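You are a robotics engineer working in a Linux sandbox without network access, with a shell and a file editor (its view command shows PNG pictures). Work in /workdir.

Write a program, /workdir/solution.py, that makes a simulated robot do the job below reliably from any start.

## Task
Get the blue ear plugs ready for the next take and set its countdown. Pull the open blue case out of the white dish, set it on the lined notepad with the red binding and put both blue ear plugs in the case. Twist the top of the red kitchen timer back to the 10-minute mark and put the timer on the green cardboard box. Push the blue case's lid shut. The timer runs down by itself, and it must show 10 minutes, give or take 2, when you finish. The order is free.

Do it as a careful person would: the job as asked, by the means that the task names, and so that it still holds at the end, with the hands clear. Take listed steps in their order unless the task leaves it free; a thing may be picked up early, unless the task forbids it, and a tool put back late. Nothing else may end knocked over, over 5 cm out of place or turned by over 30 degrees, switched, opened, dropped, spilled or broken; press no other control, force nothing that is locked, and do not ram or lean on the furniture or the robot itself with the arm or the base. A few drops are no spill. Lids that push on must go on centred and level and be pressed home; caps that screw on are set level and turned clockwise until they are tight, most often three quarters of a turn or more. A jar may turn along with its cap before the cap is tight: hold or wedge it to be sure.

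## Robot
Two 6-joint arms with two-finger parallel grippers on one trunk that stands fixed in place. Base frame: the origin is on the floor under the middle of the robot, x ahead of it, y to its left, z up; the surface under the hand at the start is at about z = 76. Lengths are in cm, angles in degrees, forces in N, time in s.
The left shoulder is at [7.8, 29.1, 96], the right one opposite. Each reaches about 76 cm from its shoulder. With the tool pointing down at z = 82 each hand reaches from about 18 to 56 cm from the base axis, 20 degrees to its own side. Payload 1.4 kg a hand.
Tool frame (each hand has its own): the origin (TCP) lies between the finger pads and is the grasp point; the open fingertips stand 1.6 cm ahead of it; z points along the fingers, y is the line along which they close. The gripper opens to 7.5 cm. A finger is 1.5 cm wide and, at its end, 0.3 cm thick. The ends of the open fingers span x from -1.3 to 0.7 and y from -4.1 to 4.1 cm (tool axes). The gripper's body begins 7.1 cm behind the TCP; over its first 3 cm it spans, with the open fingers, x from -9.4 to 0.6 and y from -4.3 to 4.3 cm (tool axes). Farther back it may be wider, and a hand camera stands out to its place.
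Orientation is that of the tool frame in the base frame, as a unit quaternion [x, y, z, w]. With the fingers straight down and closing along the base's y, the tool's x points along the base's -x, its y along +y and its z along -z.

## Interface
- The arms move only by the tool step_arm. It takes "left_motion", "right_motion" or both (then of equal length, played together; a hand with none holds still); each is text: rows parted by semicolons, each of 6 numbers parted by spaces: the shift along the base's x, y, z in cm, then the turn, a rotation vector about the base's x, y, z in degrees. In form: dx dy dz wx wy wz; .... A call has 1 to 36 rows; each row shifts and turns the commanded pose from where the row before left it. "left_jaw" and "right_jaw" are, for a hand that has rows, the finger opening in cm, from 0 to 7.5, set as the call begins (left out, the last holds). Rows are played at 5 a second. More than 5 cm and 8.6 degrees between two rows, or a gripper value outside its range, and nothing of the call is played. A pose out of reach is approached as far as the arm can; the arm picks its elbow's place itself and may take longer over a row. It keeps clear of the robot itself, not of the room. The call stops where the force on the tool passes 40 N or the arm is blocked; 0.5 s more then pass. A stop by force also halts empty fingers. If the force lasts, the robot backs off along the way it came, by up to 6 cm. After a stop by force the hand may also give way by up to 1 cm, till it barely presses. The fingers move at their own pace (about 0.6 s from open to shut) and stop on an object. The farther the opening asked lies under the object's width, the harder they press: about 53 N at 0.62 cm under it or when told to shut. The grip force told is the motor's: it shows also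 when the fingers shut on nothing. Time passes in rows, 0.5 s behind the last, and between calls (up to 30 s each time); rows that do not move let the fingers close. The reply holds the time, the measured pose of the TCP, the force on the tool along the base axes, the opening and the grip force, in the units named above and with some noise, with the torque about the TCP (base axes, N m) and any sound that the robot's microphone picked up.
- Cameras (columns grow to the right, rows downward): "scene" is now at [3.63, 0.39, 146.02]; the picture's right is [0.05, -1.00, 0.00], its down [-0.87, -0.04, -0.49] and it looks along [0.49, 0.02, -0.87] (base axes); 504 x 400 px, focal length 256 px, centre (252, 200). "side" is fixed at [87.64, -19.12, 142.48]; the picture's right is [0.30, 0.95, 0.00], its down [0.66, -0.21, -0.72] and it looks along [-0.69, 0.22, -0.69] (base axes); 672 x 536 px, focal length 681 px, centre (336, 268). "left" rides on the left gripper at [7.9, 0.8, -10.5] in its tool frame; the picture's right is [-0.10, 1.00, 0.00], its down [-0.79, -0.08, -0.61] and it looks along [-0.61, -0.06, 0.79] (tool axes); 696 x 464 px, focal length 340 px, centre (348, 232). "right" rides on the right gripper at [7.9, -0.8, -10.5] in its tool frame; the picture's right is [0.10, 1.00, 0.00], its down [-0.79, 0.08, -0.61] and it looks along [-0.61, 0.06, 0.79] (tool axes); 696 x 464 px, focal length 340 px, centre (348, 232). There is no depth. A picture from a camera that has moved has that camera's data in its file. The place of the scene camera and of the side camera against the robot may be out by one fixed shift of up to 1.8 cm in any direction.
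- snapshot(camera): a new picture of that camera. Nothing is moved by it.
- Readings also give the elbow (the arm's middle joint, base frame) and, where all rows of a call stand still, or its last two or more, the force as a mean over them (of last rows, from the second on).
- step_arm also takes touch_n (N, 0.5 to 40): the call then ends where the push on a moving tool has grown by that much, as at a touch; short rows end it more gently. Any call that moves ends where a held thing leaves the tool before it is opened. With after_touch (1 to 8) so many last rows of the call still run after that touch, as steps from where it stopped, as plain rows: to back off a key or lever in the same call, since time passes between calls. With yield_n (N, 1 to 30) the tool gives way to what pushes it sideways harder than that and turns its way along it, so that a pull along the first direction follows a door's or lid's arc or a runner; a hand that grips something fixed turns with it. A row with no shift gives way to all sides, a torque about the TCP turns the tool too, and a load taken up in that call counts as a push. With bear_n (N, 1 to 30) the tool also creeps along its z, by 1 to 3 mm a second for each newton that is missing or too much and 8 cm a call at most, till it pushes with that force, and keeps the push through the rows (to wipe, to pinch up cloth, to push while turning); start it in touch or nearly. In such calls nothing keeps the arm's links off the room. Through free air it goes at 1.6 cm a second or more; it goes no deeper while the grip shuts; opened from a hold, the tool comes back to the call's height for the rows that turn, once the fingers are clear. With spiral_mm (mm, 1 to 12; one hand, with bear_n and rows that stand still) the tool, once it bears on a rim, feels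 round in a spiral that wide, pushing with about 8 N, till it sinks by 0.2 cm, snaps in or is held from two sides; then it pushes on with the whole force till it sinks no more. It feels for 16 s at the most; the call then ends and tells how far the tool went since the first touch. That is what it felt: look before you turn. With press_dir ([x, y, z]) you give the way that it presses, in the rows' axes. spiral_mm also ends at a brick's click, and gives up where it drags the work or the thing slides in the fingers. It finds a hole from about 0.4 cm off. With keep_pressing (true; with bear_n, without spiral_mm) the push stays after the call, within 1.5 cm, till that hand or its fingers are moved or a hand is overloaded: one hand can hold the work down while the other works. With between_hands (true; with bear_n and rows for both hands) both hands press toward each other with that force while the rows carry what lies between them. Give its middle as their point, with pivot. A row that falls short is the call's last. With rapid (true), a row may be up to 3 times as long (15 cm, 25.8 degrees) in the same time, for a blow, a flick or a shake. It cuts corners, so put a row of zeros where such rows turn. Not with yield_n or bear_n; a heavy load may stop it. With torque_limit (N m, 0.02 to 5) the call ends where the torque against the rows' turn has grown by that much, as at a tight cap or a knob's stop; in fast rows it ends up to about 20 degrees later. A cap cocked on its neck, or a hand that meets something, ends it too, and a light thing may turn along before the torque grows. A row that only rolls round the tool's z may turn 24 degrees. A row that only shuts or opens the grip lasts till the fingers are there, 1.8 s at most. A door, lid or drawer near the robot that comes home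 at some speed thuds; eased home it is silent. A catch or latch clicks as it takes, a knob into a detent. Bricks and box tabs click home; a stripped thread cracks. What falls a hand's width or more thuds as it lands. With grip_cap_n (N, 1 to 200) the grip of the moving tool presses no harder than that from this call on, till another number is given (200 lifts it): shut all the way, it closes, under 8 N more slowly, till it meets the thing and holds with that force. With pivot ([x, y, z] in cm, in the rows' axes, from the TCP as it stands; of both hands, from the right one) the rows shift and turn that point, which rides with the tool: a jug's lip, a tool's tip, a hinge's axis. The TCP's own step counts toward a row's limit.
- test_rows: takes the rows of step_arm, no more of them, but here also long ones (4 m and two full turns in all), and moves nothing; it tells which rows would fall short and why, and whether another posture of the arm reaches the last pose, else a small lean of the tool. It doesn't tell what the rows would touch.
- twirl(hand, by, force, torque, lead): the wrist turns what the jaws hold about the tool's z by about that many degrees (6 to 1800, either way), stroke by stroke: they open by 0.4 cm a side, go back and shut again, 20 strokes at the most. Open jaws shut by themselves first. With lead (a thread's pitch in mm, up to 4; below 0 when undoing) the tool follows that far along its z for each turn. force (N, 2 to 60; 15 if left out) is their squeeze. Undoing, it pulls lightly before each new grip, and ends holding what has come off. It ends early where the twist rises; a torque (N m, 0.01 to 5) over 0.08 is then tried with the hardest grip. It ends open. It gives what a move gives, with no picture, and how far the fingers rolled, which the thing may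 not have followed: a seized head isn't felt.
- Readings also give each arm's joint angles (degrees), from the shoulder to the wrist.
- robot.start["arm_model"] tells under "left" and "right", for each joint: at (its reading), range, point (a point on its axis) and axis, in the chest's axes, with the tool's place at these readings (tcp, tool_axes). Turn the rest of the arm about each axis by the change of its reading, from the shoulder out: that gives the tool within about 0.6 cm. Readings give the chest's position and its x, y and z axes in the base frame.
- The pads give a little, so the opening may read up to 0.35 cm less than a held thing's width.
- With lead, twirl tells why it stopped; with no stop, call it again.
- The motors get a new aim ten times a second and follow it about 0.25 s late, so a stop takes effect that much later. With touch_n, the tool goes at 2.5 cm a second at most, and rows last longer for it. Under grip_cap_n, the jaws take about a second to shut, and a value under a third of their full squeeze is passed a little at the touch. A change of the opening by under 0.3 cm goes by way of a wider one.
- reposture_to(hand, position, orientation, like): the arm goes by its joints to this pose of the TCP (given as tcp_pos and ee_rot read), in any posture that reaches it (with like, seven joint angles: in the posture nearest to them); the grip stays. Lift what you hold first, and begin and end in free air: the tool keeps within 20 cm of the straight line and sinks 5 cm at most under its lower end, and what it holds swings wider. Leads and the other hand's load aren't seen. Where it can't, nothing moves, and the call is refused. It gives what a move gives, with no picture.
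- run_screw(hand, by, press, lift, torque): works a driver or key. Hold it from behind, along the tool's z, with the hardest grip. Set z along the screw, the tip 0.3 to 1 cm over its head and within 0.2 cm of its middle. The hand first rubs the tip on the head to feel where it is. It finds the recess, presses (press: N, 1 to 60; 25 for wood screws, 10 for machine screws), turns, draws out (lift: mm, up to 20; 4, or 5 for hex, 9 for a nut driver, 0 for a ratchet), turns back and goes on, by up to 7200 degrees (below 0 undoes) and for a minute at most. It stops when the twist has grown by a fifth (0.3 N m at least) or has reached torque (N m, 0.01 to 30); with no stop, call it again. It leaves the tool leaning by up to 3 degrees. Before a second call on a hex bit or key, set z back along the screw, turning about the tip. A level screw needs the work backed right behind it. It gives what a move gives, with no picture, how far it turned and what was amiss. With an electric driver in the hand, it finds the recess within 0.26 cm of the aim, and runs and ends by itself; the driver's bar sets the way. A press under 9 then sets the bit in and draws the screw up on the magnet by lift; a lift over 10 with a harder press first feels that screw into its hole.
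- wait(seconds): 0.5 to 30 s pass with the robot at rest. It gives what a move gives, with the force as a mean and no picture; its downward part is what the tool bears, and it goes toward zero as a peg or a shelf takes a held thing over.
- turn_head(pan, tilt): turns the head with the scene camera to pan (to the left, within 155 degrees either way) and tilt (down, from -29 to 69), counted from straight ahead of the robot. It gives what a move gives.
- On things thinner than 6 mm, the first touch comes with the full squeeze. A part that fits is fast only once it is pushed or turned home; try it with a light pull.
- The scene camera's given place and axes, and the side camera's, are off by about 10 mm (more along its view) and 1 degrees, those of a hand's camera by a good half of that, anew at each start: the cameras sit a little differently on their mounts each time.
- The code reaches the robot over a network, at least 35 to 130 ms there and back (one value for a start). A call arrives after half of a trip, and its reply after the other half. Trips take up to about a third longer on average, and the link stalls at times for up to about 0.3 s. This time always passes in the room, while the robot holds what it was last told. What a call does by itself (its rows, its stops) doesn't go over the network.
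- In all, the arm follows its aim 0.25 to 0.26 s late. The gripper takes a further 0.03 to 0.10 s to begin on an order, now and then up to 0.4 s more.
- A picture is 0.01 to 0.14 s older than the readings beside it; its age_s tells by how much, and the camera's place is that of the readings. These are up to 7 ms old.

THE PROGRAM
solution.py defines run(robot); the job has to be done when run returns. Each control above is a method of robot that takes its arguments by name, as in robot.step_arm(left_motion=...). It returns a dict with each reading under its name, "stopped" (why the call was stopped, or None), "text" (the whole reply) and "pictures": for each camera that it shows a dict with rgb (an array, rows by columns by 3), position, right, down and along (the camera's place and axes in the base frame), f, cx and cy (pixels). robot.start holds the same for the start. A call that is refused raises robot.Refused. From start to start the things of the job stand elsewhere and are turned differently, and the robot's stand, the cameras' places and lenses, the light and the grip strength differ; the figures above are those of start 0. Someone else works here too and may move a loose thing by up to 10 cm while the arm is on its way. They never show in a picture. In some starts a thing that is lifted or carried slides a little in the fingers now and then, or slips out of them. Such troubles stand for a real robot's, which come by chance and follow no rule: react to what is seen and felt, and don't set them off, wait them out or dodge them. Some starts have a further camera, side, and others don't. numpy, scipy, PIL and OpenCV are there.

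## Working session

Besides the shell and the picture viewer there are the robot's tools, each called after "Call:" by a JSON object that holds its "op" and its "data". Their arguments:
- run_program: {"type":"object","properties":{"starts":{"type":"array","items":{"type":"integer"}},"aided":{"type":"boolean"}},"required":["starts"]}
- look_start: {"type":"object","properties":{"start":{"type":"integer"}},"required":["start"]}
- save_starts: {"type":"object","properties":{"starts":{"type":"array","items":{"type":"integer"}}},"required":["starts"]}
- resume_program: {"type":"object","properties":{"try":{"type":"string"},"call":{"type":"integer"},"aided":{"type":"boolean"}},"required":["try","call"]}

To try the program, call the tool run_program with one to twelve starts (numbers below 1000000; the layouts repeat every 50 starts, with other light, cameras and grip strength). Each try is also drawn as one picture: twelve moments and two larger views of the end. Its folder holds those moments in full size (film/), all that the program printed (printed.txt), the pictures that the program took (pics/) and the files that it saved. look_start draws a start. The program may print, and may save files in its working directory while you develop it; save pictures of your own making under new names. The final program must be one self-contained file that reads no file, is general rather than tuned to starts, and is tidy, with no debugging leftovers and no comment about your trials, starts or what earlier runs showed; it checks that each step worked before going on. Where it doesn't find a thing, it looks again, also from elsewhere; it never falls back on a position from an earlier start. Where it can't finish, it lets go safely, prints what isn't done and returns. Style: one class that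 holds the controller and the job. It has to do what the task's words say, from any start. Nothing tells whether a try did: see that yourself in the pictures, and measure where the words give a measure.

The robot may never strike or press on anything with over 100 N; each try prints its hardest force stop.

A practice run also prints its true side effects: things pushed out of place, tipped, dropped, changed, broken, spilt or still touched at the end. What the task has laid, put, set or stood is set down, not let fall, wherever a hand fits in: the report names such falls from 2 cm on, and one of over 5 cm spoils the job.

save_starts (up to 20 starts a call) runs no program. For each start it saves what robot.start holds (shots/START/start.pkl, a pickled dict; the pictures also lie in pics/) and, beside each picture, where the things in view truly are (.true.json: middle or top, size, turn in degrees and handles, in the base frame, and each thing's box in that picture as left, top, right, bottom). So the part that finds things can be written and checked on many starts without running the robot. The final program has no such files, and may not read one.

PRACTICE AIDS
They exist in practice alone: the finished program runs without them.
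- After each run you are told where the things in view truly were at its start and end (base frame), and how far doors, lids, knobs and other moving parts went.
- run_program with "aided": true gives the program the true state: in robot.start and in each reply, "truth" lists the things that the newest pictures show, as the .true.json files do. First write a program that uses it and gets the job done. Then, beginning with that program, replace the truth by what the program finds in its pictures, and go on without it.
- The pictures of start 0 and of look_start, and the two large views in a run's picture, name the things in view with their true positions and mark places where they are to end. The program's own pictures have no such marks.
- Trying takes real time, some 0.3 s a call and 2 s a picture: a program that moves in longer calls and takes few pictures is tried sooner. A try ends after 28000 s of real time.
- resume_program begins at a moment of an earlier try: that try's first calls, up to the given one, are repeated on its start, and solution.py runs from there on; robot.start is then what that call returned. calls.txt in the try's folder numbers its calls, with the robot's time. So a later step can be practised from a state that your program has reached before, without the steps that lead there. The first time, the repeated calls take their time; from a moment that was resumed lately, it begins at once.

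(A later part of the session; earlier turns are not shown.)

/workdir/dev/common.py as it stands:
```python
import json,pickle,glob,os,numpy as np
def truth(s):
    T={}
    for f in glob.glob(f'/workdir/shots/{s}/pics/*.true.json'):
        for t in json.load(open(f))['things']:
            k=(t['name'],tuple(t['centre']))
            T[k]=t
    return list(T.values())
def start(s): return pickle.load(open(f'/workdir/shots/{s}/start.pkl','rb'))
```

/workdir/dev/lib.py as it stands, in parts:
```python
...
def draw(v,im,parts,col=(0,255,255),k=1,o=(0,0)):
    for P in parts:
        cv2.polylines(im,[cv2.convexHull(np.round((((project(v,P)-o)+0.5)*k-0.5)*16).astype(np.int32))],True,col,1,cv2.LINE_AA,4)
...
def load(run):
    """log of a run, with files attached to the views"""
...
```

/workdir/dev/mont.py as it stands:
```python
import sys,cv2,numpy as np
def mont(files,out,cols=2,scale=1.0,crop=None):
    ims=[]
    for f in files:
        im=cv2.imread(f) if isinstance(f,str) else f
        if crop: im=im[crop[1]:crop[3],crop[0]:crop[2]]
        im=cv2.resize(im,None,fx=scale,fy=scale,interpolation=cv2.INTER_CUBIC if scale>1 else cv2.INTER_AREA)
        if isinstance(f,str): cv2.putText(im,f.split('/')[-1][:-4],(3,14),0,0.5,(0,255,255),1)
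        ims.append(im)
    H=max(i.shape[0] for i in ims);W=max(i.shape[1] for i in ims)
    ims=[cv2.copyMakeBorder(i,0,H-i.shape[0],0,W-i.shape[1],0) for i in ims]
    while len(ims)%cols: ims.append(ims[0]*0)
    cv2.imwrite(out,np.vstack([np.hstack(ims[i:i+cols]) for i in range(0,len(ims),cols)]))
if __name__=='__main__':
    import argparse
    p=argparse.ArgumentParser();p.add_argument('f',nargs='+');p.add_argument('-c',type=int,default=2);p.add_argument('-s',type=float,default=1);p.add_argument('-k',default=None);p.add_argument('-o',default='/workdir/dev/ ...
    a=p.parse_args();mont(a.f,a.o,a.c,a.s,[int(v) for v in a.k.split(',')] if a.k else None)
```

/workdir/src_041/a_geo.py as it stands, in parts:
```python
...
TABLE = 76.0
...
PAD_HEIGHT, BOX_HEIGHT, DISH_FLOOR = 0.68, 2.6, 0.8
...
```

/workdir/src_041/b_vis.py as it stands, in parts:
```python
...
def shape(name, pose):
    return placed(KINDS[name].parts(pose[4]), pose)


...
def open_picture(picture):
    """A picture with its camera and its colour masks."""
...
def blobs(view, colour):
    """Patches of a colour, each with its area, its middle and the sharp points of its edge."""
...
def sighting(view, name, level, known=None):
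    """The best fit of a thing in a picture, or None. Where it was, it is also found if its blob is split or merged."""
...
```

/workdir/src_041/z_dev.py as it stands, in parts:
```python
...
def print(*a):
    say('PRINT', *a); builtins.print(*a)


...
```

```bash
cd /workdir; sed -n 1,400p src/d_job.py
```

```text
    # ------------------------------------------------------------ planning

    def bearing(self, hand, spot):
        return yaw_of(spot[:3] - self.arms[hand].points[0])

    def solids(self, *spared):
        """All that the hands have to keep clear of."""
        names = self.known - set(spared) - {self.load and self.load.name}
        return ([solid(part) for name in names for part in bulk(name, self.pose(name))] +
                [solid(np.vstack(shape('plug', plug))) for plug in self.loose_plugs])

    def risk(self, hand, poses, points, solids, margin=0.7):
        """A cost for coming near things with these points of the tool: 100 at a touch, endless out of reach."""
        arm, other_hand, room = self.arms[hand], forward(self.arms[HANDS[hand == 'left']], PARKED)[0], []
        for place, axes in poses:
            joints = self.posture(hand, place, axes)
            if joints is None:
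                return np.inf
            told, told_axes = forward(arm, joints)[:2]
            room.append([clearance(planes, points @ axes.T + place) / margin for planes in solids] +
                        [clearance(TABLE_TOP, points[points[:, 2] < -2] @ axes.T + place) - PAD_HEIGHT] +
                        [clearance(planes, points @ told_axes.T + told) / margin for planes in ROBOT_BODY] +
                        [np.linalg.norm(place - p) / 8 + np.linalg.norm(axes - a) for p, a in arm.barred] +
                        [apart(told, other_hand) - 23, leeway(arm, joints) / 8])
        return 100 * (np.maximum(1 - np.min(room, axis=0), 0) ** 2).sum()

    @staticmethod
    def choose(what, options, cost, surcharge):
        option = cheapest(options, cost, surcharge, 250)[0]
        say('   choose', what, option, option and '%.0f' % (cost(*option) + surcharge(*option)))  #DEV
        if option is None:
            raise RuntimeError(f'there is no way to {what}')
        return option

    def travel(self, hand, goal, jaw=None):
        """Take the hand to a pose on the lowest way that keeps clear of everything."""
        self.park(HANDS[hand == 'left'])
        if self.parked(hand):
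            self.drive({hand: [DRAWN_IN]})
        self.cross(hand, goal, jaw)

    def parked(self, hand):
        return abs(self.arms[hand].joints - PARKED).max() < 8

    def park(self, hand):
        """Draw the arm in, and only then swing it aside."""
        if not self.parked(hand):
            self.cross(hand, forward(self.arms[hand], DRAWN_IN, self.errors(hand))[:2])
            self.drive({hand: [PARKED]})

    def cross(self, hand, goal, jaw=None):
        arm, start, solids = self.arms[hand], self.tool(hand), self.solids()
        last = self.route(hand, [goal])[0]
        count = int(max(np.linalg.norm(goal[0] - start[0]) / 2.8, abs(last - arm.joints).max() / 14)) + 1
        shares = np.arange(1, count) / count
        turns = [forward(arm, arm.joints + share * (last - arm.joints), self.errors(hand))[1] for share in shares]
        aside = heading(yaw_of(goal[0] - start[0]) + 90)
        points = np.vstack([gripper_points(gap) for gap in {self.gap(hand), jaw} - {None}] +
                           (self.load.parts if self.load else []))

        def way(lift, swerve):
            floor = min(start[0][2], goal[0][2]) + lift
            up, over = (hover(pose, max(floor - pose[0][2], 0)) for pose in (start, goal))
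            middle = [(up[0] + share * (over[0] - up[0]) + swerve * np.sin(np.pi * share) * aside, axes)
                      for share, axes in zip(shares, turns)]
            return [up] * 2 * int(floor > start[0][2]) + middle + [over] * 2 * int(floor > goal[0][2])

        margin, weight = (1.6, self.load.weight) if self.load else (1.2, 0)
        option = self.choose('get there', product((0, 1, 2, 3, 4.5, 6, 8, 11), (0, 4, -4, 8, -8)),
                             lambda lift, swerve: 3 * lift + abs(swerve),
                             lambda *option: self.risk(hand, way(*option), points, solids, margin) if count > 1 else 0)
        self.go(hand, *way(*option), goal, push=-weight, jaw=jaw, pace=3.2)

    # ------------------------------------------------------------ finding and handling

    def lookouts(self):
        """Look from one place after another."""
        yield self.look('scene')
        for (x, y, yaw, lean), (hand, side) in product(LOOKOUTS, zip(HANDS, (1, -1))):
            self.travel(hand, (np.array([x, side * y, TABLE + 16]), tool_axes(side * yaw, lean)), WIDE)
            self.look('scene')
            yield self.look(hand)

    def find(self, *names):
        if not self.fresh.issuperset(names) and not any(self.fresh.issuperset(names) for _ in self.lookouts()):
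            raise RuntimeError(f"the {' and the '.join(set(names) - self.fresh)} cannot be found")

    def visit(self, spot):
        """Bring a hand to where its camera sees a spot from close by; gives that hand."""
        solids, points = self.solids(), gripper_points(WIDE)

        def viewpoint(hand, skew, lean, height):
            return hover(tool_at(spot, tool_axes(self.bearing(hand, spot) + skew, lean)), height)

        option = self.choose(
            'take a close look', product(HANDS, (0, 30, -30), range(-16, 50, 8), (9, 13)),
            lambda hand, skew, lean, height: (abs(skew) / 3 + abs(lean) + height + apart(spot, self.tool(hand)[0]) / 3 +
                                              apart(spot, self.arms[hand].points[0]) / 2),
            lambda *option: self.risk(option[0], [viewpoint(*option)], points, solids, 1.5))
        self.travel(option[0], viewpoint(*option), WIDE)
        return option[0]

    def find_case(self):
        """The case's pose. Only a close picture tells how it is turned."""
        self.find('case')
        if self.doubt.diagonal()[self.slots['case'][3]] > 10 ** 2:
            self.look(self.visit(self.pose('case')[:3]), 'case')
        return self.pose('case')

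    def approach(self, hand, name, grasp, heights, jaw):
        """Bring the open fingers around a thing by stages, aiming anew from a picture at each."""
        for height in heights:
            place, axes = grasp()
            if height == heights[0]:
                self.travel(hand, hover((place, axes), height), jaw)
            else:
                self.settle(hand, hover((place, axes), height), 0.15 + height / 10)
            view = self.look(hand, name)
            shifted, turned = apart(grasp()[0], place), np.linalg.norm(turn_between(grasp()[1], axes))
            if shifted > (2.5 if height else 0.5) or turned > 15:
                raise RuntimeError(f'the {name} is no longer where it was')
        return view

    def pick_up(self, hand, name, pose, force, widths, height):
        """Close the fingers on a thing and lift it."""
        jaw = self.arms[hand].jaw
        if not widths[0] < self.grip(hand, 0, force) < widths[1]:
            self.grip(hand, np.clip(self.gap(hand) + 1.5, jaw, WIDE))
            raise self.blocked(hand, self.tool(hand), f'its fingers missed the {name}')
        place, axes = self.tool(hand)
        offset = (pose[:3] - place) @ axes
        self.load = SimpleNamespace(hand=hand, name=name, pose=pose, axes=axes, offset=offset, widths=widths, jaw=jaw,
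                                    parts=[(part - place) @ axes for part in bulk(name, pose)],
                                    weight=TIMER_WEIGHT * ('timer' in name))
        self.go(hand, *[raised((place, axes), share * height) for share in (0.5, 1)], push=-self.load.weight, pace=1.5)
        self.check_load()

    def holds(self):
        return self.load.widths[0] < self.gap(self.load.hand) < self.load.widths[1]

    def check_load(self):
        if not self.holds():
            raise RuntimeError(f'the {self.load.name} has slipped from the fingers')

    def set_down(self, spot, axes):
        """Lower the load until it rests on a spot, let go and draw back."""
        load, hand = self.load, self.load.hand
        pose = tool_at(spot, axes, load.offset)
        self.go(hand, raised(pose, 0.9), pace=1)
        self.check_load()
        self.go(hand, raised(pose, -0.4), pace=0.6)
        self.grip(hand, load.jaw)
        self.load, self.levels[load.name] = None, spot[2]
        if load.name != 'plug':
            self.renew(load.name, np.r_[spot, load.pose[3] + turn_between(load.axes, axes)[2], load.pose[4]], 0.15)
        self.withdraw(hand, 6)

    def put_back(self):
        spot, axes = self.load.pose[:3], self.load.axes
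        self.travel(self.load.hand, raised(tool_at(spot, axes, self.load.offset), 2.5))
        self.set_down(spot, axes)

    def recover(self):
        """After a setback: put back what is held, draw the hands away and look afresh."""
        if self.load:
            self.forget_dial()
        try:
            if self.load and self.holds():
                self.put_back()
        except self.troubles as trouble:
            print('Setback:', trouble)
        for hand, arm in self.arms.items():
            if arm.jaw == 0 and self.gap(hand) > 0.2:
                self.grip(hand, min(self.gap(hand) + 1.6, WIDE))
            if self.tool(hand)[0][2] < TABLE + 16:
                above = [self.posture(hand, *hover(self.tool(hand), height)) for height in (3, 6, 9)]
                self.drive({hand: [joints for joints in above if joints is not None] + [DRAWN_IN, PARKED]}, pace=2.5)
        self.load, self.timer_stands = None, False
        self.fresh.clear()
        self.look('scene')

    # ------------------------------------------------------------ the case

    def case_on_notepad(self):
        return (self.known >= {'case', 'notepad'} and
                (abs(within(self.pose('notepad'), self.pose('case'))[:2]) < (3.5, 5.0)).all())

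    def move_case(self):
        """Stand the case on the notepad, with its hinge toward the arm and room left around the plugs."""
        self.find('notepad')
        case, points = self.find_case(), gripper_points(2 * CASE_RADIUS)
        if self.case_on_notepad():
            return
        others = self.solids('case', 'dish', 'notepad')
        lid = [solid(part) for part in shape('case', case)[len(CASE_BODY):]]

        def grasp(skew, lean):
            now = self.pose('case')
            return tool_at(now[:3] + 0.6 * UP, tool_axes(now[3] + 180 + skew, lean), UP * TIP)

        def spot(across, along):
            return placed([np.array([across, along, PAD_HEIGHT])], self.pose('notepad'))[0]

        def stand(across, along, twist):
            yaw = self.bearing(hand, spot(across, along)) + skew + twist
            return tool_at(spot(across, along) + 0.6 * UP, tool_axes(yaw, lean), UP * TIP)

        def unhandy(across, along, twist):
            place = spot(across, along)
            lid_place = place - 3 * heading(self.bearing(hand, place) + twist)
            strain = max(apart(place, self.arms[hand].points[0]) - 43, 30 - place[0], 0)
            crowding = sum(max(14 - apart(lid_place, plug), 0) for plug in self.loose_plugs)
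            return np.hypot(across, along) + abs(twist) / 4 + 2 * strain + 3 * crowding

        def stages(pose):
            return [pose, raised(pose, 3), hover(pose, 7)]

        hand, skew, lean = self.choose(
            'grasp the case', product(HANDS, range(-180, 180, 15), range(0, 50, 5)),
            lambda hand, skew, lean: abs(skew) / 3 + abs(lean - 10),
            lambda hand, skew, lean: self.risk(hand, stages(grasp(skew, lean - 3)), points, others + lid))
        across, along, twist = self.choose(
            'set the case down', product((-2, 0, 2), (-3.5, -2, 0, 2, 3.5), range(-60, 61, 15)), unhandy,
            lambda *option: self.risk(hand, stages(stand(*option)), points, others))
        self.approach(hand, 'case', lambda: grasp(skew, lean), (7, 2, 0), CASE_JAW)
        self.pick_up(hand, 'case', self.pose('case'), 15, (3.3, 4.1), 2.6)
        for _ in range(3):
            aimed = spot(across, along)
            self.travel(hand, raised(stand(across, along, twist), 2))
            if 'notepad' not in self.look(hand).found:
                self.look('scene')
            if apart(aimed, spot(across, along)) < 1:
                break
        self.set_down(spot(across, along), stand(across, along, twist)[1])
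        self.look(hand, 'case')

    # ------------------------------------------------------------ the plugs

    def see_plug(self, hand, plug):
        """Look closely at a plug: its pose, or None if it is gone."""
        self.loose_plugs = [other for other in self.loose_plugs if apart(other, plug) > 3]
        view = self.look(hand)
        near = [other for other in view.plugs if apart(other, plug) < 3]
        if near:
            plug = min(near, key=lambda other: apart(other, plug))
            self.loose_plugs = [other for other in self.loose_plugs if other is not plug]
            say('      plug', plug)  #DEV
            return plug
        covered = not in_sight(view, project(view, plug[:3] + 0.6 * UP)[None])[0]
        return plug if covered or colour_share(view, 'blue', PLUG_SPOTS, plug) > 0.6 else None

    def find_plug(self):
        """The pose of a loose plug, as seen from close by, or None if there is none."""
        lookouts = self.lookouts()
        while self.loose_plugs or any(self.loose_plugs for _ in lookouts):
            guess = self.loose_plugs.pop(0)
            plug = self.see_plug(self.visit(guess[:3]), guess)
            if plug is not None:
                return plug
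        return None

    @staticmethod
    def plug_grasp(plug, skew, lean, roll):
        """The fingers around a plug's flanges, their lowest corner just off the ground."""
        axes = tool_axes(plug[3] + skew, lean, roll)
        spot = plug[:3] + 0.1 * heading(plug[3])
        place = tool_at(spot, axes, FINGERTIP + [lean / 100, 0, -0.4])[0]
        place[2] = plug[2] + 0.12 - (gripper_points(PLUG_JAW) @ axes[2]).min()
        return place, axes

    def plug_berth(self, side, skew, lean, roll, middle=FINGERTIP - 0.4 * UP):
        """The tool pose that holds a plug, whose middle is at this point of the tool, in one half of the case."""
        yaw = self.pose('case')[3] + 180 + skew
        spot = self.pose('case')[:3] + side * heading(yaw + 90) + RELEASE_HEIGHT * UP
        return tool_at(spot, tool_axes(yaw, lean, roll), middle)

    def free_side(self, skew):
        """How far to the left of the case's middle the next plug is to go."""
        return -0.5 if sum(other[:3] @ heading(skew - 90) for other in self.packed_plugs) > 0 else 0.5

    def plan_plug(self, plug):
        """The hand, and how it is to be turned at the plug and at the case, so that the plug stays level."""
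        solids, closing, berths = self.solids(), np.vstack([gripper_points(PLUG_JAW), gripper_points(0)]), {}
        around = self.solids('case', 'notepad') + [solid(p) for p in shape('case', self.pose('case'))[len(CASE_BODY):]]

        def berth_risk(hand, *turned):
            pose = self.plug_berth(self.free_side(turned[0]), *turned)
            return self.risk(hand, [pose, hover(pose, 4.5)], gripper_points(1.5), around)

        def crossing(skew):
            return sum(max(abs(wrap(skew - other[3], 180)) - 10, 0) for other in self.packed_plugs)

        def pair_risk(hand, skew, lean, roll):
            if (hand, lean) not in berths:
                berths[hand, lean] = cheapest(
                    product(range(-90, 91, 15), (lean - 8, lean, lean + 8), (-16, -8, 0, 8, 16)),
                    lambda skew, other, roll: abs(skew) / 5 + crossing(skew) + 1.5 * abs(other - lean) + abs(roll),
                    lambda *turned: berth_risk(hand, *turned))
            pose = self.plug_grasp(plug, skew, lean, roll)
            return berths[hand, lean][1] + self.risk(hand, [pose, hover(pose, 5)], closing, solids, 0.9)

        hand, *turned = self.choose(
            'take a plug to the case',
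            product(HANDS, (0, 180, 20, -20, 160, -160), range(-16, 41, 8), (-14, -7, 0, 7, 14)),
            lambda hand, skew, lean, roll: (1.5 * abs(wrap(skew, 180)) + abs(lean) + 2 * abs(roll) +
                                            apart(self.tool(hand)[0], plug) / 20 +
                                            abs(wrap(plug[3] + skew - self.bearing(hand, plug))) / 40), pair_risk)
        return hand, turned, berths[hand, turned[1]][0]

    def shift_plug(self, plug):
        """Lay a plug farther from the robot's deck, beside which the hand fits in only one way; False if it can't."""
        solids, points = self.solids(), np.vstack([gripper_points(SHIFTING_JAW), gripper_points(0)])

        def pinch(yaw, lean, ahead, way=0):
            return self.plug_grasp(np.r_[plug[:3] + ahead * heading(way), yaw], 0, lean, 0)

        def unhandy(hand, yaw, lean, ahead, length, way):
            return (abs(wrap(yaw - plug[3], 180)) / 4 + abs(lean + 12) + 25 * ahead +
                    5 * (5 - length * heading(way)[0]) + apart(self.tool(hand)[0], plug) / 10)

        def shift_risk(hand, yaw, lean, ahead, length, way):
            poses = [hover(pinch(yaw, lean, ahead), 4.5), pinch(yaw, lean, ahead), pinch(yaw, lean, length + 2, way)]
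            return self.risk(hand, poses, points, solids, 0.9)

        option = cheapest(product(HANDS, (0, 10, -10), (-8, -14), (0, 0.4), (5, 3), (0, 35, -35, 60, -60)),
                          unhandy, shift_risk, 120)[0]
        say('   choose draw a plug out', option)  #DEV
        if option is None:
            return False
        hand, yaw, lean, ahead, length, way = option
        spot = plug[:3] + length * heading(way)
        self.travel(hand, hover(pinch(yaw, lean, ahead + 1), 4.5), SHIFTING_JAW)
        self.settle(hand, hover(pinch(yaw, lean, ahead), 2), 0.35)
        self.settle(hand, pinch(yaw, lean, ahead), 0.2)
        self.pick_up(hand, 'plug', plug, 6, (0.3, 2.8), 1)
        self.set_down(spot, tool_axes(yaw, lean))
        self.loose_plugs.insert(0, np.r_[spot, plug[3:]])
        return True

    def pack_plug(self):
        """Lay one plug in the case."""
        self.find_case()
        plug = self.find_plug()
        if plug is None:
            self.inspect_case()
            self.plugs_in = max(self.plugs_in, min(self.plugs_laid, 2))
            if self.plugs_in < 2:
                raise RuntimeError('no loose plug is to be seen')
            return
        if plug[0] < DECK_FRONT + 2.8 and self.shift_plug(plug):
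            return
        hand, at_plug, at_case = self.plan_plug(plug)
        say('   berth', at_case)  #DEV
        for height in (4.5, 2.0):
            if height > 4:
                self.travel(hand, hover(self.plug_grasp(plug, *at_plug), height), PLUG_JAW)
            else:
                self.settle(hand, hover(self.plug_grasp(plug, *at_plug), height), 0.35)
            aimed, plug = plug, self.see_plug(hand, plug)
            if plug is None or abs(wrap(plug[3] - aimed[3])) > 15:
                raise self.blocked(hand, self.tool(hand), 'the plug is not to be seen as it lay')
        self.settle(hand, self.plug_grasp(plug, *at_plug), np.array([0.2, 0.2, 0.1]))
        self.picture(hand); true('plugs')  #DEV
        self.pick_up(hand, 'plug', plug, 9, (0.3, 1.4), 2.5)
        middle = (self.load.offset + 0.56 * UP @ self.load.axes) * [1, 0, 1]
        say('      middle', middle)  #DEV
        side = self.free_side(at_case[0])
        self.approach(hand, 'case', lambda: self.plug_berth(side, *at_case, middle), (4.5, 1.3), None)
        self.check_load()
        self.settle(hand, raised(self.plug_berth(side, *at_case, middle), 0.7), np.array([0.1, 0.1, 0.25]))
        self.settle(hand, self.plug_berth(side, *at_case, middle), 0.15, 2)
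        self.dev_release(hand, side, at_case, middle)  #DEV
        self.grip(hand, RELEASE_JAW)
        self.load = None
        self.plugs_laid += 1
        self.plugs_in += 1
        true('plugs', 'case')  #DEV
        self.withdraw(hand, 5)
        self.inspect_case()

    def inspect_case(self):
        """Look into the case and count the plugs."""
        case, solids, points = self.pose('case'), self.solids(), gripper_points(CASE_JAW)

        def viewpoint(hand, skew, lean):
            lens, axes = self.arms[hand].mount
            ray = axes @ [0, -0.42, 1]
            return tool_at(case[:3], tool_axes(case[3] + 180 + skew, lean), lens + ray * (9 - lens[2]) / ray[2])

        hand, skew, lean = self.choose(
            'look into the case', product(HANDS, range(-90, 91, 30), range(-8, 50, 8)),
            lambda hand, skew, lean: abs(skew) / 5 + abs(lean + 3) + apart(self.tool(hand)[0], case) / 2,
            lambda hand, *turned: self.risk(hand, [viewpoint(hand, *turned)], points, solids))
        self.travel(hand, viewpoint(hand, skew, lean), CASE_JAW)
        view = self.look(hand, 'case')
        self.packed_plugs = plugs_in_case(view, self.pose('case'))
        self.plugs_in = min(len(self.packed_plugs), 2 - bool(view.plugs))
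        view.tag = 'inspect'; say('      INSIDE', view.match, self.packed_plugs); true('plugs', 'case')  #DEV

    # ------------------------------------------------------------ the lid
```

View /workdir/runs/042_start1041/pics/016_left.png

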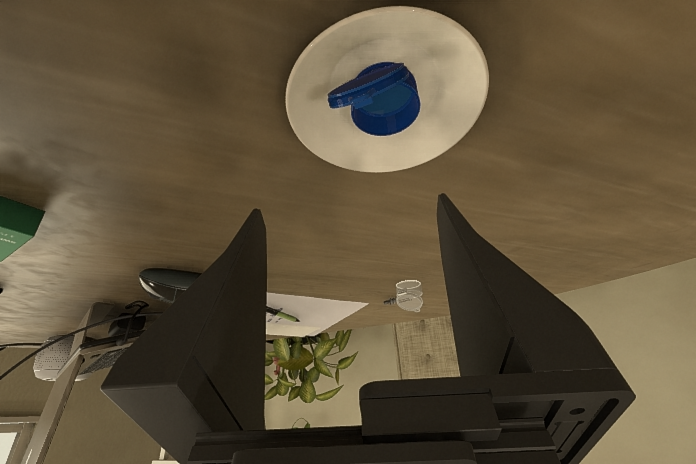

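```bash
cd /workdir; sed -n 400,760p src/d_job.py
```

```text
    # ------------------------------------------------------------ the lid

    def shut_lid(self):
        if self.find_case()[4] > 52:
            self.swing_lid()
        else:
            self.press_lid()

    def swing_lid(self):
        """Tip the lid forward by its rim. The hinge is so stiff that a push from behind would only slide the case."""
        solids, points = self.solids('case', 'notepad'), gripper_points(CASE_JAW)
        needed = self.pose('case')[4] - 32

        def on_rim(skew, lean, swung=0.0):
            case = self.pose('case')
            spot = on_lid(case, case[4] - swung, 1.8 * UP) + min(swung / 25, 0.4) * UP
            return tool_at(spot, tool_axes(case[3] + 180, lean - swung) @ turn(UP * skew), np.array([-0.3, 0, 0.8]))

        def stroke_risk(hand, skew, lean, swing):
            ends = [on_rim(skew, lean), on_rim(skew, lean, swing + 2)]
            return self.risk(hand, ends + [hover(pose, 4.5) for pose in ends], points, solids)

        hand, skew, lean, swing = self.choose(
            'swing the lid', product(HANDS, (0, 180), range(-20, 46, 5), needed * np.array([1, 0.87, 0.55, 0.4, 0.25])),
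            lambda hand, skew, lean, swing: needed - swing + skew / 3 + abs(lean - swing / 2 - 5) / 4, stroke_risk)
        self.approach(hand, 'case', lambda: on_rim(skew, lean), (4, 0), CASE_JAW)
        if self.grip(hand, 0, 15) > 3.3:
            self.go(hand, *[on_rim(skew, lean, swung) for swung in np.linspace(0, swing, int(swing / 6) + 2)[1:]])
            self.renew('case', self.pose('case') - [0, 0, 0, 0, swing], 0.15)
        true('case', 'lid')  #DEV
        self.grip(hand, CASE_JAW)
        self.withdraw(hand, 4)
        self.look(hand, 'case')
        self.tell('case'); true('case', 'lid', 'plugs')  #DEV

    def press_lid(self):
        """Push the lid down with the shut fingers until its catch clicks."""
        solids, points = self.solids('case', 'notepad'), gripper_points(0)

        def touch(skew, lean, share=1.0):
            case = self.pose('case')
            return tool_at(on_lid(case, share * max(case[4], 0), np.array([-0.8, 0, LID_TOP])),
                           tool_axes(case[3] + 180 + skew, lean))

        hand, skew, lean = self.choose(
            'press the lid', product(HANDS, range(-180, 180, 30), range(0, 40, 5)),
            lambda hand, skew, lean: abs(skew) / 5 + abs(lean - 10) + apart(self.tool(hand)[0], self.pose('case')) / 5,
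            lambda hand, *turned: self.risk(hand, [touch(*turned, 0), hover(touch(*turned), 4)], points, solids))
        self.approach(hand, 'case', lambda: touch(skew, lean), (3,), None)
        self.grip(hand, 0)
        self.go(hand, *[touch(skew, lean, share) for share in np.linspace(1, 0, 5)],
                raised(touch(skew, lean, 0), -1.5), pace=0.6, rest=1)
        clicked = 'click' in str(self.reply.get('heard'))
        self.renew('case', self.pose('case') * [1, 1, 1, 1, 0], 0.15)
        self.go(hand, hover(touch(skew, lean), 3.5), pace=1.5)
        self.grip(hand, WIDE)
        self.look(hand, 'case')
        self.tell('case'); true('case', 'lid', 'plugs')  #DEV
        self.latched = self.pose('case')[4] < (8 if clicked else 1.5)

    # ------------------------------------------------------------ the timer

    def minutes(self):
        return (self.ringing_time - self.reply['time']) / 60

    def timer_on_box(self):
        return (self.known >= {'timer', 'box'} and
                (abs(within(self.pose('box'), self.pose('timer'))[:2]) < (1.4, 2.4)).all())

    def timer_grasp(self, yaw, lean, height):
        return tool_at(self.pose('timer')[:3] + height * UP, tool_axes(yaw, lean), UP * TIP)

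    def straddle_timer(self, hand, yaw, lean, height):
        """Bring the fingers around the timer. The last picture is taken while the camera is still above its top."""
        place, axes = self.timer_grasp(yaw, lean, height)
        too_low = max(self.pose('timer')[2] + TIMER_HEIGHT + 2 - (place + axes @ self.arms[hand].mount[0])[2], 0)
        view = self.approach(hand, 'timer', lambda: self.timer_grasp(yaw, lean, height), (8.2 - height, too_low), WIDE)
        self.settle(hand, self.timer_grasp(yaw, lean, height), 0.2)
        return view

    def take_timer(self, hand, yaw, lean, height):
        """Take the timer by its base and lift it straight up to the height at which it clears the box."""
        self.straddle_timer(hand, yaw, lean, height)
        view = self.picture(hand)
        self.pick_up(hand, 'timer', self.pose('timer'), 30, TIMER_WIDTHS, CARRY_HEIGHT)
        self.load.view, self.load.slide = view, 0.0
        if self.has_slid():
            raise RuntimeError('the timer has slid in the fingers')

    def has_slid(self):
        """Whether the held timer has slid down, as its top's place in the hand's picture tells. It is allowed for."""
        load = self.load
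        outline = paint(load.view, np.zeros_like(load.view.hidden), bulk('timer', load.pose))
        rows = [np.nonzero(view.masks['red'] & outline)[0].mean() for view in (load.view, self.picture(load.hand))]
        slide = 13.5 * (rows[0] - rows[1]) / load.view.focal - load.slide
        say('      slide %.1f' % slide)  #DEV
        if slide > 0.9:
            shift = slide * UP @ load.axes
            load.slide += slide
            load.offset, load.parts = load.offset - shift, [part - shift for part in load.parts]
            self.forget_dial()
        return slide > 0.9

    def forget_dial(self):
        self.dial_read, self.ringing_time, self.mark = False, None, None

    def note_dial(self, view):
        """Learn from a close picture of the timer when it will ring."""
        reading = read_dial(view, self.pose('timer'))
        say('      dial', vars(reading)); true('timer', 'dial')  #DEV
        if reading.mark is not None:
            self.mark = reading.mark
        if reading.past is None:
            return
        second, best = np.sort(reading.tens)[-2:]
        if best > 0.7 and best - second > 0.18:
            minutes = reading.past + 10 * reading.tens.argmax()
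        elif self.ringing_time is not None:
            minutes = self.minutes() + wrap(reading.past - self.minutes(), 10)
        else:
            return
        self.ringing_time, self.dial_read = self.reply['time'] + 60 * minutes, True

    def read_timer(self):
        """Look at the timer from one side after another until its scale can be read at the mark."""
        self.find('timer')
        solids, points, tried = self.solids(), gripper_points(WIDE), []
        while not self.dial_read:
            if len(tried) > 1 and (self.mark is None or abs(self.mark - 180) > 70):
                return self.turn_timer()
            if len(tried) > 5:
                raise RuntimeError('the timer cannot be read')

            def cost(hand, yaw, lean):
                facing = abs(yaw) / 8 if self.mark is None else abs(wrap(yaw + 180 - self.mark)) / 2
                return (facing + abs(lean - 25) + apart(self.pose('timer'), self.arms[hand].points[0]) +
                        sum(max(60 - abs(wrap(yaw - other)), 0) for other in tried))

            hand, yaw, lean = self.choose(
                'look at the timer', product(HANDS, range(-180, 180, 15), range(15, 60, 10)), cost,
                lambda hand, yaw, lean: self.risk(hand, [self.timer_grasp(yaw, lean, 8)], points, solids))
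            tried.append(yaw)
            self.note_dial(self.approach(hand, 'timer', lambda: self.timer_grasp(yaw, lean, 4), (4,), WIDE))
            if not self.dial_read:
                self.note_dial(self.straddle_timer(hand, yaw, lean, 4.4))
                self.withdraw(hand, 3.5)

    def plan_twist(self, twist, height):
        """The hand, and its first yaw and its lean, for turning the timer by this much."""
        solids, points = self.solids('timer'), gripper_points(WIDE)

        def ends(yaw, lean):
            return [self.timer_grasp(yaw + side * twist, lean, height + up) for up in (0, 4) for side in (-0.5, 0.5)]

        hand, yaw, lean = self.choose(
            'twist the timer', product(HANDS, range(-90, 91, 15), range(0, 58, 3)),
            lambda hand, yaw, lean: abs(yaw) / 8 + 2 * lean + apart(self.tool(hand)[0], self.pose('timer')) / 5,
            lambda hand, *turned: self.risk(hand, ends(*turned), points, solids))
        return hand, yaw - twist / 2, lean

    def turn_timer(self):
        """Turn the whole timer so that its mark comes round toward the robot."""
        twist = -120 if self.mark is None else np.clip(180 - self.mark, -120, 120)
        hand, yaw, lean = self.plan_twist(twist, 2.4)
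        self.take_timer(hand, yaw, lean, 2.4)
        self.mark = None
        self.load.axes = tool_axes(yaw + twist, lean)
        self.put_back()

    def twist_timer(self):
        """Turn the top to the 10-minute mark, bearing down so that the base stays put."""
        self.find('timer')
        twist = np.clip(6 * (self.minutes() - 10.45), -60, 60)
        hand, yaw, lean = self.plan_twist(twist, 4)
        self.straddle_timer(hand, yaw, lean, 4.4)
        if self.grip(hand, 0, 35) > TIMER_WIDTHS[0]:
            self.dial_read, self.ringing_time = False, self.ringing_time - 7 * twist
            stroke = [self.timer_grasp(yaw + share * twist, lean, 4.2) for share in np.r_[0, 0, np.linspace(0, 1, 9)]]
            self.go(hand, *stroke, push=12, pace=1)
        self.grip(hand, WIDE)
        self.renew('timer', self.pose('timer'), 0.15)
        self.withdraw(hand, 3)
        self.note_dial(self.look(hand, 'timer'))

    def move_timer(self):
        """Stand the timer on the middle of the box."""
        self.find('timer', 'box')
        solids, points, grasps = self.solids('timer'), gripper_points(WIDE), {}

        def height(lean):
            return max(2.4, (lean - 34) / 6)

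        def stand(yaw, lean):
            return tool_at(self.pose('box')[:3] + (BOX_HEIGHT + height(lean)) * UP, tool_axes(yaw, lean), UP * TIP)

        def grasp_risk(hand, yaw, lean):
            pose = self.timer_grasp(yaw, lean, height(lean))
            return self.risk(hand, [pose, raised(pose, CARRY_HEIGHT), hover(pose, 6)], points, solids)

        def pair_risk(hand, last_yaw, lean):
            if (hand, lean) not in grasps:
                grasps[hand, lean] = cheapest(
                    product(range(-90, 91, 10)), lambda yaw: abs(yaw - self.bearing(hand, self.pose('timer')) / 2) / 5,
                    lambda yaw: grasp_risk(hand, yaw, lean))
            pose = stand(last_yaw, lean)
            return grasps[hand, lean][1] + self.risk(hand, [pose, raised(pose, 2.4), hover(pose, 6)], points, solids)

        hand, last_yaw, lean = self.choose(
            'take the timer to the box', product(HANDS, range(-60, 61, 10), range(10, 64, 4)),
            lambda hand, yaw, lean: lean + abs(yaw - self.bearing(hand, self.pose('box'))) / 5, pair_risk)
        yaw, = grasps[hand, lean][0]
        aimed = self.pose('box')
        self.travel(hand, hover(stand(last_yaw, lean), 6), WIDE)
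        self.look(hand)
        if apart(aimed, self.pose('box')) > 2.5:
            raise RuntimeError('the box is no longer where it was')
        self.take_timer(hand, yaw, lean, height(lean))
        for _ in range(3):
            aimed = self.pose('box')
            self.travel(hand, tool_at(aimed[:3] + CARRY_HEIGHT * UP, tool_axes(last_yaw, lean), self.load.offset))
            self.check_load()
            if self.has_slid():
                continue
            self.look('scene')
            view = self.look(hand)
            if apart(aimed, self.pose('box')) < 1 and colour_share(view, 'green', BOX_SPOTS, self.pose('box')) > 0.6:
                break
        else:
            raise RuntimeError('the box is no longer where it was')
        say('      green', colour_share(view, 'green', BOX_SPOTS, self.pose('box')))  #DEV
        self.set_down(self.pose('box')[:3] + BOX_HEIGHT * UP, tool_axes(last_yaw, lean))
        self.note_dial(self.look(hand, 'timer'))

    def check_timer(self):
        """See from close by whether the timer still stands, and on what."""
        fit = next(filter(None, map(timer_any_way, self.lookouts())), None)
        if fit is None:
            raise RuntimeError('the timer cannot be found')
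        fit = timer_any_way(self.look(self.visit(shape(fit.name, fit.pose)[0].mean(0) - 2 * UP))) or fit
        say('      way', fit.name, fit.pose, fit.share, fit.cover); true('timer', 'dial')  #DEV
        self.known -= {'timer', 'fallen timer'}
        self.timer_stands = fit.name == 'timer'
        self.levels['timer'] = self.ground(fit.pose) if fit.pose[2] < TABLE + 1.3 else TABLE + BOX_HEIGHT
        self.renew(fit.name, fit.pose, 0.15)
        if not self.timer_stands:
            self.right_timer()

    def right_timer(self):
        """Take the fallen timer by its sides, turn it upright and stand it where its top lay."""
        fallen = self.pose('fallen timer')
        solids, points, stands = self.solids('fallen timer'), gripper_points(WIDE), {}
        spot = shape('fallen timer', fallen)[0].mean(0)
        spot[2] = TABLE

        def grasp(flip, lean):
            now = self.pose('fallen timer')
            waist = placed(toppled(3.6 * UP, now[4]), now)[0]
            return tool_at(waist, tool_axes(now[3], lean) @ turn(UP * flip), 0.6 * UP)

        def stand(flip, lean, yaw, slant):
            lean += slant - self.pose('fallen timer')[4]
            return tool_at(spot + (3.6 + slant / 20) * UP, tool_axes(yaw, lean) @ turn(UP * flip), 0.6 * UP)

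        def pose_risk(hand, pose):
            return self.risk(hand, [pose, raised(pose, 3), hover(pose, 6)], points, solids)

        def pair_risk(hand, flip, lean):
            risk = pose_risk(hand, grasp(flip, lean))
            stands[hand, flip, lean], total = cheapest(
                product(range(-180, 180, 20), (0, 7, 14)),
                lambda yaw, slant: risk + abs(wrap(yaw - fallen[3])) / 6 + 2 * slant,
                lambda *last: pose_risk(hand, stand(flip, lean, *last)), 250)
            return total

        hand, flip, lean = self.choose(
            'stand the timer up', product(HANDS, (0, 180), range(-20, 56, 5)),
            lambda hand, flip, lean: abs(lean - fallen[4] / 2) + apart(self.tool(hand)[0], spot) / 5, pair_risk)
        say('   stand', stands[hand, flip, lean])  #DEV
        self.approach(hand, 'fallen timer', lambda: grasp(flip, lean), (7, 4), WIDE)
        self.settle(hand, grasp(flip, lean), 0.2)
        self.tell('fallen timer'); true('timer', 'dial')  #DEV
        self.forget_dial()
        self.pick_up(hand, 'fallen timer', self.pose('fallen timer'), 30, TIMER_WIDTHS, 3.2)
        place, axes = stand(flip, lean, *stands[hand, flip, lean])
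        vars(self.load).update(name='timer', pose=np.r_[spot, 0, 0], axes=axes, offset=(spot - place) @ axes)
        self.known.remove('fallen timer')
        self.put_back()

    # ------------------------------------------------------------ the job

    def to_do(self):
        """The steps that are still open, each with what is amiss."""
        timer_set = self.dial_read and abs(self.minutes() - 10.2) < (1.5 if self.timer_on_box() else 0.7)
        steps = [(self.move_case, 'the case is not on the notepad', not self.case_on_notepad()),
                 (self.pack_plug, 'the plugs are not both in the case, which is left open', self.plugs_in < 2),
                 (self.shut_lid, 'the lid is not shut', self.plugs_in == 2 and not self.latched),
                 (self.check_timer, 'the timer is not seen to stand', not self.timer_stands),
                 (self.twist_timer if self.dial_read else self.read_timer, 'the timer is not set', not timer_set),
                 (self.move_timer, 'the timer is not on the box', not self.timer_on_box())]
        return {step: amiss for step, amiss, is_open in steps if is_open}

    def next_step(self):
        return next((step for step in self.to_do() if self.tries[step] < MOST_TRIES), None)

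    def survey(self):
        """Look with both hands, then take them out of the scene camera's way."""
        self.drive({hand: [DRAWN_IN, SURVEYING] for hand in HANDS}, WIDE, rest=2)
        for hand in HANDS:
            self.look(hand)
        self.drive({hand: [DRAWN_IN, PARKED] for hand in HANDS})
        self.look('scene')

    def get_ready(self):
        self.take(self.robot.turn_head(pan=0, tilt=58))
        self.drive({hand: [] for hand in HANDS}, WIDE, rest=3)
        for hand in HANDS:
            self.calibrate_camera(hand)
            self.look(hand)
        self.survey()

    def check_all(self):
        """Take the hands away and see that everything is still where it was put."""
        for hand in HANDS:
            self.park(hand)
        self.survey()

    def work(self):
        self.get_ready()
        while step := self.next_step():
            self.tries[step] += 1
            say('STEP', step.__name__)  #DEV
            try:
                step()
                if not self.next_step():
                    self.check_all()
            except self.troubles as trouble:
                print('Setback:', trouble)
                self.recover()

    def run(self):
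        try:
            self.work()
        except self.troubles as trouble:
            print('Giving up:', trouble)
        if self.to_do():
            print('Not done:', '; '.join(self.to_do().values()))
        else:
            print(f'Done; the timer shows {self.minutes():.1f} minutes.')
```

```bash
cd /workdir; cat src/z_dev.py; cat dev/lib.py; cat dev/mk.sh; cat dev/ed.py; ls dev; cut -c1-160 runs/042_start1041/calls.txt | head -40; cat runs/042_start1041/pics/016_left.json
```

```text
    # ---- development helpers
    def trace(self, view, fit):
        DEV.cur.append('%s%s(%.0f)' % ('!' if fit.surprise > 25 else '', fit.name[:3], fit.surprise))

    def dev_release(self, hand, side, at_case, middle):
        v = self.picture(hand); v.tag = 'release'
        place, axes = self.tool(hand); S = turn(UP * (self.pose('case')[3] + 180 + at_case[0]))
        est = (place + axes @ middle - self.pose('case')[:3]) @ S
        if 'plugs' in DEV.T:
            c = np.array(DEV.T[TN['case']]['centre']) - 0.8 * UP
            t = min(DEV.T['plugs'], key=lambda t: apart(t['centre'], c))
            say('      RELEASE side', side, 'est', est, 'true', (t['centre'] - c) @ S, 'yaw', round(wrap(t['yaw'] - yaw_of(S[:, 0]))), 'tilt', t.get('tilt'))
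        true('plugs', 'case')


import pickle, time, builtins
np.set_printoptions(precision=2, suppress=True, linewidth=200)
DEV = SimpleNamespace(cur=[], log=[], moves=[], T={}, out=[], calls=[])
TN = {'notepad': 'test log pad', 'box': 'large ear plug box', 'timer': 'kitchen timer', 'dish': 'drying dish', 'case': 'ear plug case', 'lid': 'ear plug case lid', 'dial': 'dial'}


PAR = dict(z=1.8, side=0.5, open=1.3)


def print(*a):
    say('PRINT', *a); builtins.print(*a)


def say(*a):
    DEV.out.append(' '.join(str(x) for x in a))


def note(r):
    pl = [t for t in r.get('truth', []) if t['name'] == 'two-flange ear plug']
    pl = [t for t in pl if t['centre'][0] < 70]
    for t in r.get('truth', []):
        if t['centre'][0] < 74 or 'case' not in t['name']: DEV.T[t['name']] = t
    if pl: DEV.T['plugs'] = pl


def true(*names):
    o = []
    for n in names:
        for t in (DEV.T.get('plugs', []) if n == 'plugs' else [DEV.T[TN[n]]] if TN[n] in DEV.T else []):
            o.append('%s %s %s %s %s' % (n, t['centre'], t.get('yaw', ''), t.get('tilt', ''), t.get('now', '')))
    if o: say('      TRUE', ' | '.join(o))


class Tap:
    def __init__(s, robot): s._r = robot; s.start = robot.start; s.Refused = robot.Refused; note(robot.start); DEV.calls.append(('start', {}, robot.start))
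    def __getattr__(s, n):
        def f(**k):
            r = getattr(s._r, n)(**k); note(r)
            DEV.calls.append((n, k, {a: ({c: {x: y for x, y in p.items() if x != 'rgb'} for c, p in b.items()} if a == 'pictures' else b) for a, b in r.items()}))
            return r
        return f


class DevJob(EarPlugJob):
    def play(self, paths, jaw, options):
        before = {h: self.arms[h].joints for h in paths}
        ok = super().play(paths, jaw, options); r = self.reply
        extra = {k: v for k, v in r.items() if not (k.startswith(('left_', 'right_', 'chest', 'head', 'left joints', 'right joints')) or k in ('stopped', 'text', 'time', 'truth', 'pictures'))}
        for h in paths:
            a = self.arms[h]; DEV.moves.append((h, before[h], np.array(paths[h]), a.aim, a.joints, ok, r[h + '_force']))
            p, R = self.tool(h)
            say('#%d t=%.1f' % (len(DEV.calls) - 1, r['time']), h[0], p, 'y%.0f l%.0f' % (yaw_of(np.cross(R[:, 1], UP)), np.degrees(np.arcsin(-R[2, 0]))), 'e', self.reading(h)[0] - forward(a, a.aim)[0],
                'F', r[h + '_force'], 'gap', r[h + '_finger_gap'], r[h + '_grip_force'], (r['stopped'] or '')[:70], extra or '')
        return ok
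    def picture(self, camera, *a):
        v = super().picture(camera, *a); v.tool = self.tool(camera) if camera in HANDS else None; v.load = self.load; v.est = {n: self.pose(n) for n in self.known}; v.n = len(DEV.calls) - 1; v.truth = dict(DEV.T); DEV.log.append(v); v.gap = self.gap(camera) if camera in HANDS else 0
        if len(DEV.log) > 6: DEV.log[-7] = slim(DEV.log[-7])
        return v
    def look(self, camera, *a, **k):
        DEV.cur = []; t = time.process_time()
        try: super().look(camera, *a, **k)
        finally: v = DEV.log[-1]; v.est = {n: self.pose(n) for n in self.known}; say('   #%d look' % v.n, camera, ' '.join(DEV.cur), 'plugs', [p[:2].round(1) for p in v.plugs], '%.1fs' % (time.process_time() - t))
        return v
    def tell(self, *names):
        say('      EST', ' | '.join('%s %s' % (n, self.pose(n)) for n in names))


def slim(v):
    return SimpleNamespace(**{k: x for k, x in vars(v).items() if k not in ('rgb', 'masks', 'hidden', 'blobs')})


def run(robot):
    job = DevJob(Tap(robot))
    try:
        job.run()
    except BaseException:
        import traceback; say(traceback.format_exc()); raise
    finally:
        open('out.txt', 'w').write('\n'.join(DEV.out) + '\n')
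        pickle.dump(dict(views=[slim(v) for v in DEV.log], moves=DEV.moves, state=job.state, arms=job.arms, slots=job.slots, calls=DEV.calls), open('log.pkl', 'wb'))


import sys,time,pickle,json,glob
from common import *
from mont import mont
for f in ('a_geo','b_vis'): exec(compile(open(f'/workdir/src/{f}.py').read(),f'/workdir/src/{f}.py','exec'))
np.set_printoptions(precision=2,suppress=True,linewidth=200)
def draw(v,im,parts,col=(0,255,255),k=1,o=(0,0)):
    for P in parts:
        cv2.polylines(im,[cv2.convexHull(np.round((((project(v,P)-o)+0.5)*k-0.5)*16).astype(np.int32))],True,col,1,cv2.LINE_AA,4)
TN={'notepad':'test log pad','box':'large ear plug box','timer':'kitchen timer','dish':'drying dish','case':'ear plug case','plug':'two-flange ear plug'}

def load(run):
    """log of a run, with files attached to the views"""
    d=glob.glob(f'/workdir/runs/{run}*')[0] if not run.startswith('/') else run
    if os.path.isdir(f'/workdir/runs/{run}'): d=f'/workdir/runs/{run}'
    L=pickle.load(open(d+'/log.pkl','rb'))
    fs=sorted(f for f in glob.glob(d+'/pics/*.png') if not f.split('/')[-1].startswith('000'))
    snaps=[i for i,c in enumerate(L['calls']) if c[0]=='snapshot']
    fs=fs[len(fs)-len(snaps):]
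    L['files']=dict(zip(snaps,fs))
    for v in L['views']: v.file=L['files'][v.n]
    L['by']={v.n:v for v in L['views']}
    return L
def full(v):
    rgb=cv2.imread(v.file)[...,::-1]
    w=open_picture(dict(rgb=rgb,right=v.axes[:,0],down=v.axes[:,1],along=v.axes[:,2],position=v.place,f=v.focal,cx=v.centre[0]+.5,cy=v.centre[1]+.5))
    for k,x in vars(v).items(): setattr(w,k,x)
    w.raw=rgb
    return w
def crop(v,pt,half,k,parts=(),cols=((0,255,255),(0,0,255),(0,255,0),(255,0,255))):
    c=np.round(project(v,np.array(pt,float))).astype(int) if len(pt)==3 else np.array(pt,int)
    im=cv2.copyMakeBorder(cv2.imread(v.file),400,400,400,400,0)
    c=np.clip(c,-100,[790,560]);o=c-half
    im=im[o[1]+400:o[1]+400+2*half,o[0]+400:o[0]+400+2*half]
    im=cv2.resize(im,None,fx=k,fy=k,interpolation=cv2.INTER_CUBIC)
    for P,col in zip(parts,cols*3): draw(v,im,P,col,k,o)
    cv2.putText(im,'#%d'%v.n,(3,14),0,0.5,(0,255,255),1)
    return im
#!/bin/bash
cd /workdir; cat src/a_geo.py src/b_vis.py src/c_ctl.py $(ls src/d_*.py 2>/dev/null) src/z_dev.py "$@" > solution.py; python3 -m py_compile solution.py && echo built
def ed(f,*pairs):
    p='/workdir/src/'+f; s=open(p).read()
    for a,b in zip(pairs[::2],pairs[1::2]):
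        assert s.count(a)==1,(s.count(a),a)
        s=s.replace(a,b)
    open(p,'w').write(s)
def cut(f,a,b,new):
    p='/workdir/src/'+f; s=open(p).read(); i=s.index(a); j=s.index(b,i+1) if b else len(s)
    open(p,'w').write(s[:i]+new+s[j:])
base.py
cal1.py
cal2.py
cal3.py
cal_004_start1.pkl
cal_004_start25.pkl
col.py
common.py
dl.py
e1.py
ed.py
ex1.py
ex2.py
ex3.py
ex4.py
ex5.py
ex6.py
ex7.py
ex8.py
final.py
fing.py
kin.py
knock.py
lay.py
layouts.pkl
lib.py
m.png
m2.png
miss.py
mk.sh
mont.py
moved.py
mv2.py
o.sh
o.txt
plan.py
probe2.py
probe_self.py
q1.py
q2.py
q3.py
q4.py
q5.py
scenes0.png
scenes1.png
scenes2.png
see.py
shp.py
sl.py
slide.py
solution_033.py
solution_042.py
sp.py
sum.py
t.py
t1.py
t_bay.py
t_deck.py
t_dial.py
t_dial2.py
t_edge.py
t_edge2.py
t_fall.py
t_false.py
t_find.py
t_fp.py
t_half.py
t_held.py
t_in.py
t_in2.py
t_in3.py
t_iou.py
t_last.py
t_near.py
t_page.py
t_probe2.py
t_speck.py
t_survey.py
t_w.py
tr.py
trip.py
v0.py
v1.py
w.sh
x_drop.py
x_near.py
x_prof.py
1 1.3 s turn_head
2 2.5 s step_arm
3 2.5 s snapshot
4 3.2 s snapshot
5 3.6 s snapshot
6 4.1 s snapshot
7 6.6 s step_arm
8 6.7 s snapshot
9 7.1 s snapshot
10 10.2 s step_arm
11 10.3 s snapshot
12 12.9 s step_arm
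13 16.2 s step_arm
14 16.3 s snapshot
15 23.5 s step_arm
16 23.6 s snapshot
17 26.2 s step_arm
18 29.5 s step_arm
19 29.6 s snapshot
20 36.9 s step_arm
21 36.9 s snapshot
22 39.5 s step_arm
23 42.8 s step_arm
24 42.9 s snapshot
25 50.0 s step_arm
26 50.1 s snapshot
27 52.5 s step_arm
28 55.9 s step_arm
29 55.9 s snapshot
30 63.1 s step_arm
31 63.2 s snapshot
32 66.0 s step_arm
33 69.3 s step_arm
34 69.4 s snapshot
35 76.8 s step_arm
36 76.9 s snapshot
37 77.1 s snapshot
38 79.3 s step_arm
39 80.7 s step_arm
40 80.8 s snapshot
{"position": [47.23, 17.2, 93.38], "right": [0.4392, 0.897, 0.0495], "down": [0.3987, -0.2441, 0.884], "along": [0.805, -0.3685, -0.4649], "f": 340.5, "cx": 348.0, "cy": 232.0, "age_s": 0.127}
```

```bash
cd /workdir/dev; cat > t_1041.py <<'E'
from lib import *
ims=[]
for n in ['016','023','030','037','044','052','054','061','068','076','078','084']:
    f=f'/workdir/runs/042_start1041/pics/{n}_left'
    p=json.load(open(f+'.json')); p['rgb']=cv2.imread(f+'.png')[...,::-1]
    v=open_picture(p)
    bs=sorted(blobs(v,'blue'),key=lambda b:-b.area)
    b=bs[0]
    fit=sighting(v,'case',TABLE+DISH_FLOOR)
    print(n,[round(x.area) for x in bs[:4]],fit and (fit.pose,fit.share,fit.cover))
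    c=np.round(b.middle).astype(int)
    def cr(im):
        im=cv2.copyMakeBorder(im,100,100,100,100,0)
        return cv2.resize(im[c[1]+30:c[1]+170,c[0]+30:c[0]+170],None,fx=2,fy=2,interpolation=cv2.INTER_CUBIC)
    a=cr(p['rgb'][...,::-1].copy())
    m=cr((v.masks['blue'][...,None]*np.uint8([255,255,255])).astype(np.uint8))
    if fit: draw(v,a,shape('case',fit.pose),k=2,o=c-70)
    ims+=[a,m]
rows=[np.hstack(ims[i:i+6]) for i in range(0,24,6)]
cv2.imwrite('m.png',np.vstack(rows))
E
python3 t_1041.py
```

```text
016 [4162] None
023 [4306] None
030 [4059] None
037 [4261] None
044 [4109] (array([ 61.05,  13.67,  76.85, 178.09, 120.31]), np.float64(0.6494845360824743), np.float64(0.7508582719947915))
052 [186] None
054 [4078] None
061 [4077] None
068 [4207] None
076 [187] None
078 [4068] None
084 [4283] (array([ 60.93,  13.57,  76.91, 177.95, 119.05]), np.float64(0.7065217391304348), np.float64(0.7563065893092122))
```

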